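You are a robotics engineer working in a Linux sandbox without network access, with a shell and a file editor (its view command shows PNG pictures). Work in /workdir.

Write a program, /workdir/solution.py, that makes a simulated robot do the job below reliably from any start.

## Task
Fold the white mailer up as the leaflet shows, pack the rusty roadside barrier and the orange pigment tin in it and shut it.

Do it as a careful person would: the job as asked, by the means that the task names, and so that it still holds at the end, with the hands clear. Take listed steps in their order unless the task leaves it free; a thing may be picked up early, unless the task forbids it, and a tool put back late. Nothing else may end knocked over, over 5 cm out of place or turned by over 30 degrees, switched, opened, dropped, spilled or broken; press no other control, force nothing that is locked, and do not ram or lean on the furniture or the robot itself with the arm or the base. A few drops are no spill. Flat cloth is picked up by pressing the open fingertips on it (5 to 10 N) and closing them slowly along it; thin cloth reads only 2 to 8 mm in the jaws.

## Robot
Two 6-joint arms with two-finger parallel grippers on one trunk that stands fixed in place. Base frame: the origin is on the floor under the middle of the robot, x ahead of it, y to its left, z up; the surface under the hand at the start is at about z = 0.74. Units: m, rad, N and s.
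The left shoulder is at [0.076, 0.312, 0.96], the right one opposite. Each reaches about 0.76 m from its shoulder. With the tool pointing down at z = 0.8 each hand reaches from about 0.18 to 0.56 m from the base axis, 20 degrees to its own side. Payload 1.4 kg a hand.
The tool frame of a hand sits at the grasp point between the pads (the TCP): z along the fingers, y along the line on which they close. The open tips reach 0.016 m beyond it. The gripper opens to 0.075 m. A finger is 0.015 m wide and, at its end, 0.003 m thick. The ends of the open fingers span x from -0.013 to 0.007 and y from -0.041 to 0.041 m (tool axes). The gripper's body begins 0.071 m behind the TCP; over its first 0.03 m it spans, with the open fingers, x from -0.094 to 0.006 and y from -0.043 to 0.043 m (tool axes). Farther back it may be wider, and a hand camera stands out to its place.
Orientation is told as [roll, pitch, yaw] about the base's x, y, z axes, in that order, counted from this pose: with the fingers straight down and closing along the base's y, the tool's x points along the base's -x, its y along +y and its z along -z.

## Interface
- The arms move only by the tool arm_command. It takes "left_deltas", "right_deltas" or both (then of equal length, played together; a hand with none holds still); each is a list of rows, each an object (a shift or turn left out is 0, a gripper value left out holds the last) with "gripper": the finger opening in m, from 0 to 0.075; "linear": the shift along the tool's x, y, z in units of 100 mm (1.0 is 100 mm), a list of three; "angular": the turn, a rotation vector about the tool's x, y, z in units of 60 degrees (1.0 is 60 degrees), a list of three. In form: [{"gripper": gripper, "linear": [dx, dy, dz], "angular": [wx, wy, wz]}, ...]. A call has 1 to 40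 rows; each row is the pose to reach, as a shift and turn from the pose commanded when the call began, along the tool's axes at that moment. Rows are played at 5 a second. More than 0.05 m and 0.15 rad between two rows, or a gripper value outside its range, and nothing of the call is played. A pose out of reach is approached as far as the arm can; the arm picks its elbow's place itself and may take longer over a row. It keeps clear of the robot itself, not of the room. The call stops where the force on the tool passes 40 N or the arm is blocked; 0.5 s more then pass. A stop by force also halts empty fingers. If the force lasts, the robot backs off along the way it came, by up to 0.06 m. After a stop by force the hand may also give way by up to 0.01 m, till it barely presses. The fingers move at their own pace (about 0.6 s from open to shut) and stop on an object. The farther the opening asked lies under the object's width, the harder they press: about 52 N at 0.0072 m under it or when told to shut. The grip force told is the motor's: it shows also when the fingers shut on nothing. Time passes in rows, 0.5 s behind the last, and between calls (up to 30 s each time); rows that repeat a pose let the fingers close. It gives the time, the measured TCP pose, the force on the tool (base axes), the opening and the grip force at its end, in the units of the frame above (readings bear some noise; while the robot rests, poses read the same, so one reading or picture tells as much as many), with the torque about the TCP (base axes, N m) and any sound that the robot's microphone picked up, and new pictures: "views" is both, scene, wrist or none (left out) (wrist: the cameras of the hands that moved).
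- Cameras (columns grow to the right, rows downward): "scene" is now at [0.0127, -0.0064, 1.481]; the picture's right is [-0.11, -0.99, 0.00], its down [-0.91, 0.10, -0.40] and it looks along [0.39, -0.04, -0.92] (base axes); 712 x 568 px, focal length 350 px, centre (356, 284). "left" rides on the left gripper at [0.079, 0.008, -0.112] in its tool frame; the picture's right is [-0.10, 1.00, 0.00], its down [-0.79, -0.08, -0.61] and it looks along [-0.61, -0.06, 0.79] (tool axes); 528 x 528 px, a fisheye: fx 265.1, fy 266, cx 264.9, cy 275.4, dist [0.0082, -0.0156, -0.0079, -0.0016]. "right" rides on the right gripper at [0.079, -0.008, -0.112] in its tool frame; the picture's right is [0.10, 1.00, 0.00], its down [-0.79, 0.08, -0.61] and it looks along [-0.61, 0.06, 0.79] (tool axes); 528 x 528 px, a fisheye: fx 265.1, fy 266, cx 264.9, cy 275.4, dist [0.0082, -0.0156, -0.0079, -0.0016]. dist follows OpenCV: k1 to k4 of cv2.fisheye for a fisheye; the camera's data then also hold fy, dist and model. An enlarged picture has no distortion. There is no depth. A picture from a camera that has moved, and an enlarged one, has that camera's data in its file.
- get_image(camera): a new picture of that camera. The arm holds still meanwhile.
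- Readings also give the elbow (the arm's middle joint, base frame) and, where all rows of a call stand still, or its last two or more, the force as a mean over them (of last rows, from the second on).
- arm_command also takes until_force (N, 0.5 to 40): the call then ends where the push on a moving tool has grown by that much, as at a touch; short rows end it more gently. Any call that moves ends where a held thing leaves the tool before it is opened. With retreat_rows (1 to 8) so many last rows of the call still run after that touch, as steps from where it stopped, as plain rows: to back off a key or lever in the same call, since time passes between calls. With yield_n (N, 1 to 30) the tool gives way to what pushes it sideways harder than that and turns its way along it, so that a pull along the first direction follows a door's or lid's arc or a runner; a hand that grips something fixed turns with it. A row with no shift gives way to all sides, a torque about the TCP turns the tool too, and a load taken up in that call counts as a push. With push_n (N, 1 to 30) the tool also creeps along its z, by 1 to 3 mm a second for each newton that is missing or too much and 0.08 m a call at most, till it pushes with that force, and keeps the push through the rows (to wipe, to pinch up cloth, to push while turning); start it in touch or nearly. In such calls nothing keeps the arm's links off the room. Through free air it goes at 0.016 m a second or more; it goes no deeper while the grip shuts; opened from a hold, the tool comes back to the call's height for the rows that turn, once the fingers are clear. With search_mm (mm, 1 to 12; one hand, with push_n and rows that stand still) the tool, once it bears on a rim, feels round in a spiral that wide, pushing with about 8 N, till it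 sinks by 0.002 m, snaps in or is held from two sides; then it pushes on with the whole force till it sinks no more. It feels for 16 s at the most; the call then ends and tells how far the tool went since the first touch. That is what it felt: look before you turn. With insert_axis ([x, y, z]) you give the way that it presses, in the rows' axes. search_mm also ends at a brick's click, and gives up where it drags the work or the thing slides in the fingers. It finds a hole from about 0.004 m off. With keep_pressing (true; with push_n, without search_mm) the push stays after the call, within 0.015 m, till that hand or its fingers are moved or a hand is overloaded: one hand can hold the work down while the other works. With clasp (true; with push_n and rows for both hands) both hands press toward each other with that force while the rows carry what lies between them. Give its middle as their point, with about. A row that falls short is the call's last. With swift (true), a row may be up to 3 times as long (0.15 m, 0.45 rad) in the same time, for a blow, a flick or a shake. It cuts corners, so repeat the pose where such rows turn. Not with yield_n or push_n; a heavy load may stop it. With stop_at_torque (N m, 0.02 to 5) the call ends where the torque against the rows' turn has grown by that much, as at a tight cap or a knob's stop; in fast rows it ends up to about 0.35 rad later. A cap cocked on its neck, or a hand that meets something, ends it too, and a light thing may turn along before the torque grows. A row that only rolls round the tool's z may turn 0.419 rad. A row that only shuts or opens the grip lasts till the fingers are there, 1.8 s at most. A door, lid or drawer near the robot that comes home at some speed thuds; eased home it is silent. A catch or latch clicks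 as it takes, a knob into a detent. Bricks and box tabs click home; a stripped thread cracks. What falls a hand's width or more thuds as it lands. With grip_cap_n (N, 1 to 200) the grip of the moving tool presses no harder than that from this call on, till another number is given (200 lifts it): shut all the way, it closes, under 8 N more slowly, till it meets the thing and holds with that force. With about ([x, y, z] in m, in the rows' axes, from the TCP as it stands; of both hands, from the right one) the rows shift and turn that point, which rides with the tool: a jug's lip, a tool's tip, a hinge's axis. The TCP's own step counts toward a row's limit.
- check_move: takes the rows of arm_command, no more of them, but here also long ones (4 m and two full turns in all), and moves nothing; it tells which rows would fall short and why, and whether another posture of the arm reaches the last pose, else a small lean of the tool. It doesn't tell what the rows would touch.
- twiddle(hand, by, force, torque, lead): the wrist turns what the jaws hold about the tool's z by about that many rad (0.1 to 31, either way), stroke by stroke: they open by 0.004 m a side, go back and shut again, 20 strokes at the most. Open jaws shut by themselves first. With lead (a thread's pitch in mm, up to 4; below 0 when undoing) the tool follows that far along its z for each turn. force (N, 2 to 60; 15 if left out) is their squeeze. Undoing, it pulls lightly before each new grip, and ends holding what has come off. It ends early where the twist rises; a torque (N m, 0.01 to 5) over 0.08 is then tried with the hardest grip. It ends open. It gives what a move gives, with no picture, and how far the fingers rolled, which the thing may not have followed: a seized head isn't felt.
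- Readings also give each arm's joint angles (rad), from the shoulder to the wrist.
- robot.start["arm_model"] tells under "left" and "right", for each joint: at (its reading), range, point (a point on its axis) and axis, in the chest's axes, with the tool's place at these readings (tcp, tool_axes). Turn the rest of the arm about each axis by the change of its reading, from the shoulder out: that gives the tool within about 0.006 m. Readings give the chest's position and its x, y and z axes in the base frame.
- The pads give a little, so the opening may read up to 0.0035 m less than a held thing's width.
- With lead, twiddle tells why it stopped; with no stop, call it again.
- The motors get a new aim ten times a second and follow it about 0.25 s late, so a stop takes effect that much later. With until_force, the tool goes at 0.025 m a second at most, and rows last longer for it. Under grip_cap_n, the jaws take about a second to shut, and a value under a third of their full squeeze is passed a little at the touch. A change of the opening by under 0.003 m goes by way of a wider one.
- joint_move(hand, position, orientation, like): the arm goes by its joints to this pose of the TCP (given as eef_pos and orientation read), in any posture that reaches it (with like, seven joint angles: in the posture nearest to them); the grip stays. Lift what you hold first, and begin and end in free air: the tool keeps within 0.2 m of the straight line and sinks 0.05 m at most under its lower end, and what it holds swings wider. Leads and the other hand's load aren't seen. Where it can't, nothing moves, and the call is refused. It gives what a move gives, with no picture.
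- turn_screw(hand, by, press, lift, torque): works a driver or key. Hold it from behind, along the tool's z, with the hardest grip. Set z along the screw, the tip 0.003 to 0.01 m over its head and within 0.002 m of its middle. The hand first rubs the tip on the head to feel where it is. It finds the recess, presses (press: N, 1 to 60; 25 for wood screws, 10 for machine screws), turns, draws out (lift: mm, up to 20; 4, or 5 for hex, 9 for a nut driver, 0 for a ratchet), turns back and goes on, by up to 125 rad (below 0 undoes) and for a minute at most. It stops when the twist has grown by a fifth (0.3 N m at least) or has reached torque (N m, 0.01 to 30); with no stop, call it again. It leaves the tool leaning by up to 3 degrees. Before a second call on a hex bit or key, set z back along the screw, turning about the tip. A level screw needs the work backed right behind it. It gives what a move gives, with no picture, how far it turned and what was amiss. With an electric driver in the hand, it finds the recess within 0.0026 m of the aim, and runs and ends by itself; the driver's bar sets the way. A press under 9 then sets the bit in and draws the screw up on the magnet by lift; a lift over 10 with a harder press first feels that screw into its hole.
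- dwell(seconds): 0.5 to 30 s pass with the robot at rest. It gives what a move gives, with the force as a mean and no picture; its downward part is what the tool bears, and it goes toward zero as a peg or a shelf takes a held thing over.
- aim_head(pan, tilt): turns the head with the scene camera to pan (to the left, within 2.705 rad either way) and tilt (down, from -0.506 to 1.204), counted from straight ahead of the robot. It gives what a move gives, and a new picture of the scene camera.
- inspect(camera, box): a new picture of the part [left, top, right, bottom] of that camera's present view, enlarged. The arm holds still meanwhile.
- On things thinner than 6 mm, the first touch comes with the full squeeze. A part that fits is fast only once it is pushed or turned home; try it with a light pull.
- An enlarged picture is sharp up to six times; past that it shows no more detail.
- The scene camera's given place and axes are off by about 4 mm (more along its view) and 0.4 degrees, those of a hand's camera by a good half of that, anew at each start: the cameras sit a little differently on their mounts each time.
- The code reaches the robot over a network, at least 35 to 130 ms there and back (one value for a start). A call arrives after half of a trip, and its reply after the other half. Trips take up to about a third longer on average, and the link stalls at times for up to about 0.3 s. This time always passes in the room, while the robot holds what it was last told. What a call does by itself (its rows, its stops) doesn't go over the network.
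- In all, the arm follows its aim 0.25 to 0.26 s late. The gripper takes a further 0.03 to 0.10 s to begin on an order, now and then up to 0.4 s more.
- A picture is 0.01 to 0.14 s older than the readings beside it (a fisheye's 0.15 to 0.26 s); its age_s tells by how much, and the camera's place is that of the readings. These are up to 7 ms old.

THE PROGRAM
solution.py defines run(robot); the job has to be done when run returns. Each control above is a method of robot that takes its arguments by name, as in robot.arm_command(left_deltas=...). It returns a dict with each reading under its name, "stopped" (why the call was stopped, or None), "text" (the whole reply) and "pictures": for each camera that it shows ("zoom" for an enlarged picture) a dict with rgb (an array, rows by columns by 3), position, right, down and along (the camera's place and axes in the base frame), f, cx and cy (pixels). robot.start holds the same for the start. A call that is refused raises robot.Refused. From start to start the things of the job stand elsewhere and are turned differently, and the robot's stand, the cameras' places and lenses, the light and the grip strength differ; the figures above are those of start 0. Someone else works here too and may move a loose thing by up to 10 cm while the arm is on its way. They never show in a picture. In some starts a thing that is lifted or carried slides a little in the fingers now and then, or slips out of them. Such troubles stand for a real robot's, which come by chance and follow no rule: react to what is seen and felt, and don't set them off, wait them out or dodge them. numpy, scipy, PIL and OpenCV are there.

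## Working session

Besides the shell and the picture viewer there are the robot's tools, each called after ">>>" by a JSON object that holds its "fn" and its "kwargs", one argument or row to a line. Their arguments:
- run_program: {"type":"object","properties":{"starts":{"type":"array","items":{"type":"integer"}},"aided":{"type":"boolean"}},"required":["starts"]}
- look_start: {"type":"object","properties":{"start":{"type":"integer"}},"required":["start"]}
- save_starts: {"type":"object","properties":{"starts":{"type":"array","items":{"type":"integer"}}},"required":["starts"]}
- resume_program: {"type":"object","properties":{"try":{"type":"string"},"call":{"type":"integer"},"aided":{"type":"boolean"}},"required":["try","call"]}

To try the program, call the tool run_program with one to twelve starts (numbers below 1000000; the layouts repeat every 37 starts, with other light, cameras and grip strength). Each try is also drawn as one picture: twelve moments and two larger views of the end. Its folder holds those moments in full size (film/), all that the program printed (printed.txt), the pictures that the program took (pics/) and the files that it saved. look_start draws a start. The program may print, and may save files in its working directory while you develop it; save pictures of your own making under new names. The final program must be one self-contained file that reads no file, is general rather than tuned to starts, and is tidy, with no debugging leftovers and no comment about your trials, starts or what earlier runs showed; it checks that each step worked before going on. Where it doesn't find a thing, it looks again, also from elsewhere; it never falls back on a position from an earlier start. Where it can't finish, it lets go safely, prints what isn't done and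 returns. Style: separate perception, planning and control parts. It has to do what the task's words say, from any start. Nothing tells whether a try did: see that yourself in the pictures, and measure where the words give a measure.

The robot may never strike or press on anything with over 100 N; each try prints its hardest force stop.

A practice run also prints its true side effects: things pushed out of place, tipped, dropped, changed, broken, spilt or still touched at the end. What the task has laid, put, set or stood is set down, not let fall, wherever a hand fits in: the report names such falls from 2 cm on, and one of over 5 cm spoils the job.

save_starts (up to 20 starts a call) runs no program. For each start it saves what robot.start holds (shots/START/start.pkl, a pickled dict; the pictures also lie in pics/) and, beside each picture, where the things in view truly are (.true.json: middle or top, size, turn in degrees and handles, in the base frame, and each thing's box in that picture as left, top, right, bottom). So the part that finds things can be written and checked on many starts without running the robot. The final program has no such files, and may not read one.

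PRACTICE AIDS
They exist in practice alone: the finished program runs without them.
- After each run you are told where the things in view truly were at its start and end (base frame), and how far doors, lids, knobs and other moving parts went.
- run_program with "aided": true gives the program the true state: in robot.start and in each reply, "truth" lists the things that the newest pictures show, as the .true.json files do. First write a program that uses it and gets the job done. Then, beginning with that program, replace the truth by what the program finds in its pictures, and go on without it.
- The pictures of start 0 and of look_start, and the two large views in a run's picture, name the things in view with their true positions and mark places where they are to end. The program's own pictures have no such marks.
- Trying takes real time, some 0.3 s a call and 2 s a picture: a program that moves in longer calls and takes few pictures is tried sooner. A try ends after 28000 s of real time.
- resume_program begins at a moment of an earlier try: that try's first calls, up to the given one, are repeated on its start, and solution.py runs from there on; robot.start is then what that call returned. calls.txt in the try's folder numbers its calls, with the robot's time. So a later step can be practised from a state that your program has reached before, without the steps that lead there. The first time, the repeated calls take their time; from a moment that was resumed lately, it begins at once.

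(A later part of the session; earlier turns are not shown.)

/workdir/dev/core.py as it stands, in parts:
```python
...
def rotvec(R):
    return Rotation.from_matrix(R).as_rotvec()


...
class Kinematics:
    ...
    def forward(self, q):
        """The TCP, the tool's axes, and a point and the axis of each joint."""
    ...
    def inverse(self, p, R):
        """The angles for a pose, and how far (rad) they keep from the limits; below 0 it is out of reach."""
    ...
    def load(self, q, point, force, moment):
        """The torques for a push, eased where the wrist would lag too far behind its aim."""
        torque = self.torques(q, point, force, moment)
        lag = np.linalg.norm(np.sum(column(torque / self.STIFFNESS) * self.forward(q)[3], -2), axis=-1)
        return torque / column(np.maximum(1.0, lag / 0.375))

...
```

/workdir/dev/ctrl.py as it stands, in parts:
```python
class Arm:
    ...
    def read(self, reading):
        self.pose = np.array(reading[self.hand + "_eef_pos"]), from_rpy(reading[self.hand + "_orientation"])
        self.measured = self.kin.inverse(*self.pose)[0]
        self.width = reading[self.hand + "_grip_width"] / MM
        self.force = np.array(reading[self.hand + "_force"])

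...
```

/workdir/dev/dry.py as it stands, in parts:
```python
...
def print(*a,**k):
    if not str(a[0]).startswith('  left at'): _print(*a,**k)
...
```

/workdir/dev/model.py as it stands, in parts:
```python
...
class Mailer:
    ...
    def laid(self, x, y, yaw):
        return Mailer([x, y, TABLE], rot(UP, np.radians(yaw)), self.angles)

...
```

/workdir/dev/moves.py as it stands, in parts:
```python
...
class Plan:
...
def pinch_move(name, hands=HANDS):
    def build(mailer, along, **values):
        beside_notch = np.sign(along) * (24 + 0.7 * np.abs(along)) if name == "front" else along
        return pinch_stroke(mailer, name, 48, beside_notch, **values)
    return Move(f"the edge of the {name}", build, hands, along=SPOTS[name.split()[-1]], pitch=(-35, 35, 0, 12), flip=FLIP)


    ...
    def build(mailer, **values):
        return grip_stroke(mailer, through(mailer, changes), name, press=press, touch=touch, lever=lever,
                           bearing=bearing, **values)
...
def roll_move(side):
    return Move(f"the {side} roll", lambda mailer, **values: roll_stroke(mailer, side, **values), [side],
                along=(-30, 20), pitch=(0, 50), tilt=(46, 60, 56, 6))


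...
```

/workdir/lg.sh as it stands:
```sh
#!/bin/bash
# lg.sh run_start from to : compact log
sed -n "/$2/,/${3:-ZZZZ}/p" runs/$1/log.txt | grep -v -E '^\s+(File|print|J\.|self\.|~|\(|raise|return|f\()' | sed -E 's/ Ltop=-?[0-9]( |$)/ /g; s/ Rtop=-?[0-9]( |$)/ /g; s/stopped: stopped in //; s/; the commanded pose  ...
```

```bash
cd /workdir; cat > /tmp/lag.py <<'EOF'
exec(open('/workdir/dev/t30.py').read())
import re
rows=[]
for s in (0,1,2,4,6,7,8,13,16,19):
    d=f'/workdir/runs/063_start{s}/'; J=pickle.load(open(d+'cp_aside.pkl','rb'))[0]; L=open(d+'log.txt').read().split('\n')
    for i,l in enumerate(L):
        m=re.match(r'\s+plan\(\d+\) the (edge of the .*|.* roll) ([LR]) ([\d.]+) (.*)',l)
        if not m: continue
        blk=[]; j=i+1
        while j<len(L) and not L[j].lstrip().startswith(('plan','==')): blk.append(L[j]); j+=1
        lk=[b for b in blk if ' look ' in b]
        if not lk: continue
        x,y,yaw=map(float,re.search(r'@(-?\d+),(-?\d+),(-?\d+)',lk[0]).groups())
        v={k:float(a) for k,a in (t.split('=') for t in m[4].split())}
        if 'flip' in v: v['flip']=-1 if 'flip=-' in m[4] else 1
        hand='left' if m[2]=='L' else 'right'; kin=J.hands[hand].kin; M=J.mailer.laid(x/1000,y/1000,yaw)
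        if 'roll' in m[1]: steps=roll_move(m[1].split()[0]).build(M,**v)['seat'][-1:]
        else: steps=pinch_move(m[1][12:]).build(M,**v)['tip']
        P,A=[],[]
        for st in steps:
            q=kin.inverse(st.p,st.R)[0]; t=kin.load(q,st.tip,st.push,st.moment)
            p0,R0=kin.forward(q)[:2]; p1,R1=kin.forward(q+t*(1/kin.STIFFNESS))[:2]
            P.append(np.linalg.norm(p1-p0)*1000); A.append(np.linalg.norm(rotvec(R1@R0.T)))
        st=' '.join(('B' if 'outside' in b else 'b')+re.search(r'row (\d+)',b)[1] for b in blk if 'blocked' in b)
        rows.append((max(P),f"{s:2} {m[1][-14:]:14} {m[2]} pos {P[0]:.0f}..{max(P):.0f} ang {A[0]:.2f}..{max(A):.2f} {st[:30]}"))
rows.sort()
for k,(p,r) in enumerate(rows):
    if k%6==0 or ' B' in r or ' b' in r or p>88 or 'roll' in r: print(r)
EOF
python3 /tmp/lag.py
```

```text
 7 he right inner L pos 32..67 ang 0.09..0.32 
 7 right back ear L pos 40..81 ang 0.07..0.31 
 7 right back ear L pos 40..81 ang 0.08..0.31 
 7  left back ear L pos 47..84 ang 0.03..0.31 
 7  left back ear L pos 48..85 ang 0.03..0.31 
 4 the left inner L pos 45..88 ang 0.11..0.32 
 4 the left inner L pos 44..89 ang 0.11..0.32 
16  left back ear L pos 45..92 ang 0.11..0.33 
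16  left back ear L pos 45..92 ang 0.11..0.33 
19 the left inner L pos 57..93 ang 0.04..0.31 
19 he right inner L pos 57..93 ang 0.04..0.31 
 6 right roll     R pos 93..93 ang 0.04..0.04 
19 the left inner L pos 58..93 ang 0.04..0.31 
19 he right inner L pos 58..94 ang 0.04..0.31 
 2 e of the front L pos 41..95 ang 0.13..0.35 
 2 e of the front L pos 42..95 ang 0.13..0.35 
 0 the left inner L pos 79..95 ang 0.27..0.33 
 2 e of the front L pos 45..96 ang 0.13..0.34 
 0 e of the front L pos 70..96 ang 0.22..0.30 
 0 the left inner L pos 73..97 ang 0.25..0.34 
 0 e of the front L pos 70..97 ang 0.22..0.30 
 1 right back ear L pos 58..97 ang 0.10..0.30 
 1 right back ear L pos 58..97 ang 0.11..0.30 
 8 e of the front L pos 93..97 ang 0.37..0.37 
 8 e of the front L pos 94..97 ang 0.37..0.37 
 0 e of the front L pos 71..98 ang 0.22..0.30 
16 e of the front L pos 51..99 ang 0.18..0.36 
 7 the left inner L pos 59..99 ang 0.02..0.34 
 2 the left inner L pos 57..99 ang 0.21..0.37 
 7 the left inner L pos 59..99 ang 0.02..0.34 
 4 e of the front L pos 98..100 ang 0.35..0.35 
 4 e of the front L pos 96..100 ang 0.34..0.34 
 8 the left inner L pos 63..100 ang 0.15..0.29 
16 e of the front L pos 44..101 ang 0.17..0.37 
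 8 the left inner L pos 62..102 ang 0.14..0.29 
13 the left inner L pos 69..102 ang 0.07..0.30 
 6 e of the front L pos 61..102 ang 0.02..0.34 
 2 the left inner L pos 50..102 ang 0.19..0.37 
13 the left inner L pos 69..102 ang 0.07..0.30 
 6 e of the front L pos 64..104 ang 0.02..0.34 
 7 e of the front L pos 76..104 ang 0.32..0.36 
 1 e of the front L pos 55..104 ang 0.21..0.37 
19 e of the front L pos 82..105 ang 0.34..0.34 
 1 e of the front L pos 56..105 ang 0.21..0.37 
 1 e of the front L pos 52..105 ang 0.21..0.38 
 1 e of the front L pos 52..105 ang 0.21..0.38 
19 e of the front L pos 81..105 ang 0.33..0.35 
 6  left back ear L pos 79..105 ang 0.33..0.35 
 6 the left inner L pos 46..105 ang 0.18..0.37 
 4  left back ear L pos 87..106 ang 0.24..0.28 
 4  left back ear L pos 87..106 ang 0.24..0.28 
 6 the left inner L pos 46..106 ang 0.18..0.37 
 6  left back ear L pos 78..106 ang 0.33..0.35 
16 right back ear L pos 64..106 ang 0.02..0.35 
16 right back ear L pos 65..107 ang 0.02..0.36 
 6 he right inner L pos 64..107 ang 0.02..0.35 
 6 he right inner L pos 65..107 ang 0.02..0.36 
 7 e of the front L pos 70..108 ang 0.29..0.37 
 2  left back ear L pos 108..108 ang 0.37..0.37 
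 2  left back ear L pos 109..109 ang 0.38..0.38 
 7 e of the front L pos 66..109 ang 0.29..0.38 
19  left back ear L pos 76..110 ang 0.09..0.30 
 1  left back ear L pos 72..110 ang 0.04..0.34 
19  left back ear L pos 76..110 ang 0.08..0.30 
 1  left back ear L pos 72..110 ang 0.04..0.34 
19 right back ear L pos 77..110 ang 0.09..0.30 
19 right back ear L pos 77..110 ang 0.09..0.30 
 0  left back ear L pos 110..110 ang 0.37..0.37 
 0  left back ear L pos 110..110 ang 0.37..0.37 
 1 the left inner L pos 64..112 ang 0.01..0.38 
16 he right inner L pos 62..112 ang 0.03..0.38 
 1 the left inner L pos 63..112 ang 0.02..0.38 
16 he right inner L pos 63..114 ang 0.03..0.38 
13 he right inner L pos 77..117 ang 0.07..0.35 
13 he right inner L pos 79..120 ang 0.09..0.36 
19 left roll      L pos 121..121 ang 0.37..0.37 
19 left roll      L pos 122..122 ang 0.37..0.37 
19 right roll     R pos 124..124 ang 0.37..0.37 
 6 right back ear L pos 94..126 ang 0.17..0.38 B11
 6 right back ear L pos 96..127 ang 0.18..0.38 B26
 8 right roll     R pos 127..127 ang 0.37..0.37 
 8  left back ear L pos 124..127 ang 0.38..0.38 
 8  left back ear L pos 124..127 ang 0.38..0.38 
19 right roll     R pos 128..128 ang 0.37..0.37 b26 b26 b26 b26 b26 b26 b26 b2
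13 right roll     R pos 129..129 ang 0.37..0.37 
13 right roll     R pos 129..129 ang 0.37..0.37 
 4 right roll     R pos 129..129 ang 0.37..0.37 
 4 he right inner L pos 92..129 ang 0.15..0.38 
 4 right roll     R pos 129..129 ang 0.37..0.37 
 4 he right inner L pos 92..129 ang 0.15..0.38 B7
 4 right roll     R pos 129..129 ang 0.37..0.37 
 4 right roll     R pos 130..130 ang 0.37..0.37 
13 right roll     R pos 130..130 ang 0.37..0.37 
13  left back ear L pos 108..130 ang 0.25..0.33 
13 right roll     R pos 130..130 ang 0.37..0.37 
13  left back ear L pos 107..130 ang 0.25..0.34 
 2 he right inner L pos 104..133 ang 0.23..0.38 B40
13 e of the front R pos 121..134 ang 0.38..0.38 
 2 he right inner L pos 106..134 ang 0.24..0.38 b25
13 e of the front R pos 120..134 ang 0.38..0.38 
13 e of the front R pos 121..134 ang 0.38..0.38 
13 e of the front R pos 120..134 ang 0.38..0.38 
 2 he right inner L pos 116..135 ang 0.28..0.38 B6
13 e of the front R pos 121..135 ang 0.38..0.38 
 2 right back ear L pos 126..135 ang 0.31..0.38 B40
13 e of the front R pos 121..135 ang 0.38..0.38 
 2 right back ear L pos 127..135 ang 0.31..0.38 B22
 1 right roll     R pos 136..136 ang 0.37..0.37 
13 e of the front R pos 120..136 ang 0.38..0.38 
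 4 right back ear L pos 117..138 ang 0.27..0.38 
 4 right back ear L pos 117..138 ang 0.27..0.38 B22
13 right back ear L pos 118..139 ang 0.28..0.38 
13 right back ear L pos 118..139 ang 0.29..0.38 
 8 right back ear L pos 129..139 ang 0.32..0.38 B31
 1 right roll     R pos 139..139 ang 0.37..0.37 
 2 he right inner R pos 139..139 ang 0.38..0.38 B2 B40
 2 he right inner R pos 139..140 ang 0.38..0.38 B2 B40
 2 he right inner R pos 140..140 ang 0.38..0.38 B28 B40
 1 right roll     R pos 140..140 ang 0.37..0.37 
 0 he right inner R pos 140..140 ang 0.38..0.38 
 8 right back ear L pos 127..140 ang 0.31..0.38 
 0 he right inner R pos 141..141 ang 0.38..0.38 
 2 he right inner R pos 139..141 ang 0.38..0.38 B2 B40
 2 he right inner R pos 138..142 ang 0.38..0.38 B28 B40
 6 right roll     R pos 144..144 ang 0.37..0.37 b27 b27 b27 b27 b2 b27 b27 b27
 0 right back ear L pos 144..144 ang 0.38..0.38 B20
 0 right back ear L pos 144..144 ang 0.38..0.38 B36
 7 right roll     R pos 145..145 ang 0.37..0.37 
 8 he right inner L pos 139..145 ang 0.34..0.38 B21
 8 he right inner L pos 140..147 ang 0.34..0.38 B40
 8 right back ear L pos 148..148 ang 0.38..0.38 B28 B40
 7 right roll     R pos 149..149 ang 0.37..0.37 b29 b29 b29 b28 b28 b29 b28 b2
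 6 right roll     R pos 149..149 ang 0.37..0.37 b13 b31 b31 b39 b40 b40 b40 b4
 7 right roll     R pos 150..150 ang 0.37..0.37 b2 b28 b28 b28 b28 b28 b28 b28
 7 right roll     R pos 151..151 ang 0.37..0.37 b8 b27 b27 b27 b26 b26 b26 b26
 6 right roll     R pos 151..151 ang 0.37..0.37 b14 b31 b31 b39 b40 b40 b40 b2
```

```bash
cd /workdir; for s in 6 13; do echo "==== $s"; W=165 ./lg.sh 063_start$s '>> front' '>> right' | awk '!/ look / || prev !~ /^plan/ {print} {prev=$0}' | sed -E 's/ (Lbe|Rbe)=7[0-9]//g; s/ (Linner|Rinner)=[34][0-9]//g; s/ back=3[0-9]//' | head -$((s==6?52:26)); done
```

```text
==== 6
>> front
plan(19) the front L 1.0 along=58 out=34 pitch=6 flip=1
[291] gripped L tip[60, -73, 41] err[2, 4, 10] w=2.7 F[3, -3, 2] | front=58 @395,195,-15
[292] led L tip[-14, -102, 37] err[9, 0, 8] w=2.7 F[0, 2, 2] | front=51 @360,195,-37
[295] look 380/415 front=46 Linner=50 @353,196,-37 | true: 360,195,-37
plan(12) the right inner R 4.6 along=-32 out=37 pitch=33 flip=0
[301] gripped R tip[186, -32, 36] err[-2, 1, 2] w=2.2 F[2, 4, 0] | front=44 Rinner=58 @357,198,-37
[302] led R tip[173, -254, 30] err[-4, 0, -1] w=2.2 F[0, 1, 2] | Rinner=50 @326,87,-75
[305] look 667/755 front=44 @321,88,-74 | true:  326,87,-75
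plan(3) the left inner L 0.1 along=11 out=31 pitch=-12 flip=-0
[311] gripped L tip[-183, 9, 29] err[3, -2, 2] w=2.1 F[0, -1, 0] | Linner=53 @331,81,-74
[312] led L tip[-150, 68, 26] err[0, -1, 1] w=2.1 F[0, 1, -2] | @343,55,-89 z1 tilt1
[315] look 625/708 front=44 Linner=50 @339,58,-89 | true: 344,55,-89
plan(12) the right inner R 1.3 along=-18 out=30 pitch=16 flip=0
[321] gripped R tip[183, -21, 27] err[-1, -3, 0] w=2.1 F[1, -1, -1] | Rinner=57 @345,58,-90
[323] led R tip[24, 116, 25] err[-3, -5, 0] w=2.1 F[2, -4, 1] | Rinner=52 @366,200,-54
[326] look 713/755 front=43 @360,202,-54 | true: 366,200,-54
plan(2) the floor R 3.1 x=151 y=15 lean_x=26 lean_y=-24 roll=-180
[331] pinned R tip[148, 18, 1] err[-3, -1, -3] w=0.0 F[1, 3, 20] | @366,200,-54
plan(1) the front wall L 0.0 along=-0 out=47 pitch=0 flip=0
[337] upright L tip[-1, -65, 56] err[-1, -2, 7] w=2.5 F[-5, -4, 5] | front=86 @366,200,-54
[338] pressed L tip[-4, -8, 26] err[-3, -8, 20] w=29.1 F[-1, -3, 29] | front=144 Lfe=-14 Rfe=-14 @369,203,-55
[344] look 441/467 front=78 Lfe=-5 Rfe=-5 @364,206,-56 | true: 369,204,-56
plan(2) the floor R 3.1 x=152 y=20 lean_x=20 lean_y=-29 roll=172
!! call 349 row 35 (right hand): the arm was blocked (hand on something outside)
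[349] pinned R tip[151, 26, 7] err[0, 0, 0] w=0.0 F[1, -1, 1] | front=78 Lfe=-5 Rfe=-5 @370,204,-56
plan(1) the front wall L 0.0 along=-0 out=45 pitch=-0 flip=0
[355] upright L tip[-2, -63, 47] err[-2, 0, 0] w=2.7 F[3, -1, 3] | front=88 @370,204,-56
[356] pressed L tip[2, 5, 2] err[2, 5, -3] w=31.4 F[-1, -4, 14] | front=98 @422,230,-72
[362] look 437/452 front=78 Lfe=-5 Rfe=-5 @383,221,-59 | true: 388,218,-59
plan(2) the floor R 1.9 x=150 y=3 lean_x=14 lean_y=-24 roll=163
[368] pinned R tip[150, 6, 0] err[-1, -1, -4] w=0.0 F[0, -4, 20] | front=78 @388,218,-59
plan(1) the front wall L 0.0 along=-2 out=48 pitch=1 flip=1
[374] upright L tip[-5, -64, 49] err[-2, -1, 0] w=2.7 F[-2, -2, 0] | front=87 @388,218,-59
[375] pressed L tip[-3, -9, 25] err[0, -9, 20] w=28.3 F[0, -3, 30] | front=147 Lfe=-22 Rfe=-22 @389,218,-59
!! call 377 row 6 (left hand): the held thing left the tool
[381] look 489/517 front=83 Lfe=-10 Rfe=-10 @385,223,-59 | true: 391,220,-59
plan(35) the front L 0.0 along=-1 out=22 pitch=-1 flip=0
[389] gripped L tip[-2, -65, 21] err[-1, -1, -2] w=2.1 F[-1, 0, 0] | front=83 Lfe=-9 Rfe=-9 @390,220,-60
[390] led L tip[-29, -44, 23] err[-1, 0, 0] w=2.1 F[4, 4, -3] |  @395,253,-62 z2 tilt1
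[393] look 450/479 front=82 Lfe=-10 Rfe=-9 @389,255,-61 | true: 395,253,-62
plan(2) the left front ear L 9.7 along=-3 out=34 pitch=91 flip=-1
[398] gripped L tip[-126, -68, 38] err[2, 0, 0] w=2.0 F[1, -2, 0] | front=87 @396,252,-62 z3 tilt1
[400] led L tip[-95, -30, 38] err[0, -2, 0] w=2.0 F[-1, -3, 2] | front=90 Lfe=77 @381,232,-75
[403] look 152/696 front=69 back=40 Lfe=93 Lwall=5 Rfe=-10 @390,240,-69 | true: front=84 Lfe=72 Lwall=1 381,232,-7
!! ASTRAY File "solution.py", line 1924, in look
[406] look 428/465 front=84 Lfe=72 Linner=53 Rfe=-9 @375,236,-75 | true: 381,232,-75
plan(1) the right front ear L 0.4 along=-8 out=42 pitch=76 flip=0
[415] gripped L tip[138, -69, 42] err[2, 0, 0] w=2.1 F[-2, -1, 1] | front=87 Lfe=72 @382,232,-75
[417] led L tip[97, -18, 43] err[2, 1, 0] w=2.1 F[-5, -7, 1] | front=89 Rfe=87 @379,233,-73
[420] look 488/521 front=84 Lfe=71 Linner=53 Rfe=77 @373,236,-72 | true:  379,233,-73
== front call 420 t=998 real=2134
==== 13
>> front
plan(1) the front L 0.0 along=0 out=31 pitch=0 flip=0
[320] gripped L tip[-2, -75, 33] err[-2, 1, 3] w=2.2 F[3, -2, 1] | front=59 @387,167,-29
[321] led L tip[8, -93, 30] err[0, -2, 3] w=2.2 F[3, -2, 0] | front=53 @428,102,-73
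[324] look 573/591 front=50 @426,94,-74 | true: 428,102,-73
plan(2) the floor R 2.2 x=123 y=13 lean_x=26 lean_y=-14 roll=169
[329] pinned R tip[127, 17, 1] err[3, -1, -2] w=0.0 F[0, 3, 20] | front=49 @428,102,-73
plan(1) the front wall L 0.0 along=0 out=47 pitch=-0 flip=1
[335] upright L tip[-1, -66, 54] err[-2, -3, 5] w=2.5 F[-6, -6, 1] | front=85 @428,102,-73
[336] pressed L tip[-2, -15, 26] err[-2, -14, 20] w=29.2 F[0, -2, 26] | front=144 Lfe=-15 Rfe=-15 @429,102,-73
[342] look 446/466 front=79 Lfe=-6 Rfe=-6 @429,95,-74 | true: 431,102,-74
plan(2) the floor R 1.0 x=148 y=21 lean_x=18 lean_y=-8 roll=158
[347] pinned R tip[150, 20, 0] err[3, -1, -2] w=0.0 F[0, 2, 20] | front=79 Lfe=-5 Rfe=-5 @431,103,-74
plan(1) the front wall L 0.0 along=-2 out=48 pitch=0 flip=1
[353] upright L tip[-2, -64, 53] err[0, -1, 4] w=2.5 F[-5, -2, 0] | front=88 @431,103,-74
[354] pressed L tip[-1, -9, 26] err[1, -9, 21] w=29.0 F[-2, -4, 23] | front=146 Lfe=-21 Rfe=-21 @432,103,-74
!! call 356 row 6 (left hand): the held thing left the tool
[360] look 460/488 front=84 Lfe=-9 Rfe=-8 @433,97,-75 | true: 435,104,-74
plan(2) the left front ear L 7.5 along=-8 out=39 pitch=73 flip=-1
[368] gripped L tip[-133, -68, 42] err[1, 1, 0] w=2.0 F[1, -2, 1] | front=87 Lfe=-7 Rfe=-8 @439,104,-74 z2 tilt1
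[370] led L tip[-94, -20, 43] err[1, 2, 1] w=2.0 F[-3, -9, 1] | front=90 Lfe=86 @431,97,-79
[373] look 625/703 front=84 Lfe=76 Rfe=-8 @429,91,-80 | true: 431,97,-79
plan(2) the right front ear L 9.3 along=-4 out=42 pitch=93 flip=1
[378] gripped L tip[137, -68, 39] err[0, 1, 1] w=2.0 F[-2, -2, 1] | front=87 Lfe=77 @429,95,-78
[380] led L tip[98, -20, 38] err[3, -1, 0] w=2.0 F[-5, -6, -1] | front=89 Rfe=86 @427,95,-76
[383] look 500/560 front=85 Lfe=75 Rfe=77 @425,88,-76 | true: 426,95,-76
```

```bash
cd /workdir; grep -n -A32 '^def leaflet_at' dev/survey.py; sed -n '/^class Block/,/^class Room/p' dev/plan.py | head -60; cat dev/scan.py; cat /tmp/t.py
```

```text
70:def leaflet_at(x, y, yaw, width=0.43):
71-    """The leaning board whose foot ends here on the left."""
72-    lean = np.radians(26)
73-    centre = np.r_[x, y, TABLE] + rot(UP, yaw) @ rot((0, 1, 0), lean) @ [0.06, -width / 2, 0.15]
74-    return Block(centre, (0.124, width, 0.31), yaw, lean)
75-
76-
77-def find_leaflet(top, wood, table, covered):
78-    """The board that stands at the back of the table, from the line of its foot."""
79-    near, far, right, left = table
80-    light, _, blue = top.tones(wood)
81-    x, y = np.moveaxis(top.xy, -1, 0)
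82-    pale = (blue > 0.12) & (light > 0) & ~covered & (x > near) & (x < far - 0.03) & (y > right) & (y < left)
83-    boards = blobs(pale, 3, 9)
84-    if not boards or boards[0].sum() * top.cell ** 2 < 0.015:
85-        return None
86-    columns = np.flatnonzero(boards[0].any(0))
87-    foot = top.xy[boards[0].argmax(0)[columns], columns]
88-    on_line = np.abs(foot[:, 0] - np.median(foot[:, 0])) < 0.04
89-    for within in (0.02, 0.01, 0.006):
90-        line = np.polyfit(foot[on_line, 1], foot[on_line, 0], 1)
91-        on_line = np.abs(foot[:, 0] - np.polyval(line, foot[:, 1])) < within
92-    end = foot[on_line, 1].max() + 0.005
93-    yaw = -np.arctan(line[0])
94-    return leaflet_at(np.polyval(line, end), end, yaw)
95-
96-
97-GOODS = {"barrier": (0.144, 0.036, 0.024), "tin": (0.041, 0.041, 0.019)}
98-
99-
100-def good_at(name, x, y, yaw, ground=TABLE):
101-    return Block((x, y, ground + GOODS[name][2] / 2), GOODS[name], yaw)
102-
class Block:
    """A box, turned by the yaw and leaning along its length."""

    def __init__(self, centre, size, yaw=0.0, lean=0.0):
        self.centre, self.half, self.yaw = np.array(centre, float), np.array(size, float) / 2, yaw
        self.R = rot(UP, yaw) @ rot((0, 1, 0), lean)

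    def rim(self):
        """Points along its edges."""
        return self.centre + vector(*np.meshgrid(np.linspace(-1, 1, 7), (-1, 1), (-1, 1))).reshape(-1, 3) * self.half @ self.R.T

    def gaps(self, points):
        flat = np.reshape(points, (-1, 3)).T
        beyond = np.abs(self.R.T @ flat - column(self.centre @ self.R)) - column(self.half)
        gap = np.sqrt(np.sum(np.maximum(beyond, 0) ** 2, 0)) + np.minimum(beyond.max(0), 0)
        return gap.reshape(np.shape(points)[:-1])


TRUNK = [Block((0.045, 0, 0.66), (0.23, 0.82, 0.46)), Block((0, 0, 1.2), (0.14, 0.14, 0.7)),
         Block((0.06, 0.3, 0.93), (0.13, 0.13, 0.16)), Block((0.06, -0.3, 0.93), (0.13, 0.13, 0.16))]


GUARDED = [Block((0.045, 0, 0.645), (0.23, 0.86, 0.46)), *TRUNK[1:]]
GUARD_RADII = RADII + PALM


def guard_gaps(kin, asked, opening):
    """How far a pose that is asked for keeps from those that the robot refuses for its own sake, in units of slack."""
    balls = arm_balls(kin, asked, opening)[..., :-3, :]
    gap = np.min([block.gaps(balls) for block in GUARDED], 0) - GUARD_RADII[:-3]
    return np.minimum(gap.min(-1) / 0.03, kin.margin(asked) / 0.06)


class Step:
    """A point of the tool (tip: mm, tool axes) at a place, the mailer's state, and the push and the moment given there."""

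    def __init__(self, place, R, tip, opening, mailer, touch=(), push=(0, 0, 0), speed=0.05, moment=(0, 0, 0)):
        self.R, self.tip, self.opening, self.mailer = R, np.asarray(tip, float) * MM, opening, mailer
        self.p = place - turned(R, self.tip)
        self.touch, self.push, self.speed = touch, np.asarray(push, float), speed
        self.moment = np.asarray(moment, float)


def turned_about(points, poses):
    """Where the points of a thing are when it is laid on the table at each (x, y, yaw)."""
    x, y, yaw = np.moveaxis(poses[..., None, :], -1, 0)
    c, s = cosd(yaw), sind(yaw)
    return vector(x + c * points[:, 0] - s * points[:, 1], y + s * points[:, 0] + c * points[:, 1], TABLE + points[:, 2])


class Room:
import sys,os,time,json; os.chdir('/tmp/dry2')
src=open('/workdir/solution.py').read().replace("_log=open('log.txt','w')","_log=sys.stdout").replace("import builtins, pickle","import sys, builtins, pickle")
exec(src); exec(open('/workdir/dev/why.py').read()); register()
def L(n):
    J=pickle.load(open(n+'.pkl','rb')); J.planner.random=np.random.default_rng(1); J.room.blocks={}; J.room.near=0.2; return J
def single(J,*mv,**ch): return min(J.plan(*mv,mailer=J.mailer.folded(ch),rounds=4).cost,999)
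T={'rroll':('front',lambda J:single(J,roll_move('right'),**{'back':89,'right wall':38,'right inner':47})),
   'lroll':('right',lambda J:single(J,roll_move('left'),**{'left wall':38,'left inner':47})),
   'clamp':('right',lambda J:single(J,clamp_move('right'))),
   'prop':('front',lambda J:single(J,prop_move('left'))),
   'flap':('wings',lambda J:single(J,flap_move(110))),
   'tuckL':('wings',lambda J:single(J,tuck_move('left'),flap=56)),
   'stopR':('wings',lambda J:single(J,backstop_move('right'),flap=56)),
   }
names=sys.argv[1].split(); xs,ys,yaws=eval(sys.argv[2])
for n in names:
    J=L(T[n][0]); m=J.mailer; print(n,'columns y',ys,'blocks yaw',yaws)
    for x in xs:
        out=[]
        for yaw in yaws:
            row=[]
            for y in ys:
                J.mailer=m.laid(x,y,yaw); c=T[n][1](J); row.append('%2.0f'%c if c<99 else ' .')
            out.append(' '.join(row))
        print(x,' | '.join(out))
if len(sys.argv)>3:
    J=L('right'); m=J.mailer.laid(0.41,0.08,-84).folded({'left wall':38,'left inner':47}); p=J.plan(roll_move('left'),mailer=m); print(p.values,why(J.planner,'left',p(m)))
import os; os.environ['PARTS']='core model vision survey plan strokes moves why'
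exec(open('/workdir/dev/lib.py').read())
room=Room(); room.near=0.3; pl=Planner(room,{h:Kinematics(h) for h in HANDS})
box=Mailer([0,0,0],np.eye(3)).folded({**{n:90 for n in INDEX if n.split()[-1] in('ear','wall','top','inner')},'front':86,'back':87})
def show(tag,mv,m,v=False):
    for h in mv.hands:
        c,val=pl.choose(h,lambda **k:mv.build(m,**k),mv.ranges)
        print(f'  {tag} {h[0]} {c:.1f}',' '.join(f'{k}={x:.0f}' for k,x in val.items()),end=' |')
        if v and c>8: print('\n'+why(pl,h,mv.build(m,**val)))
    return val
```

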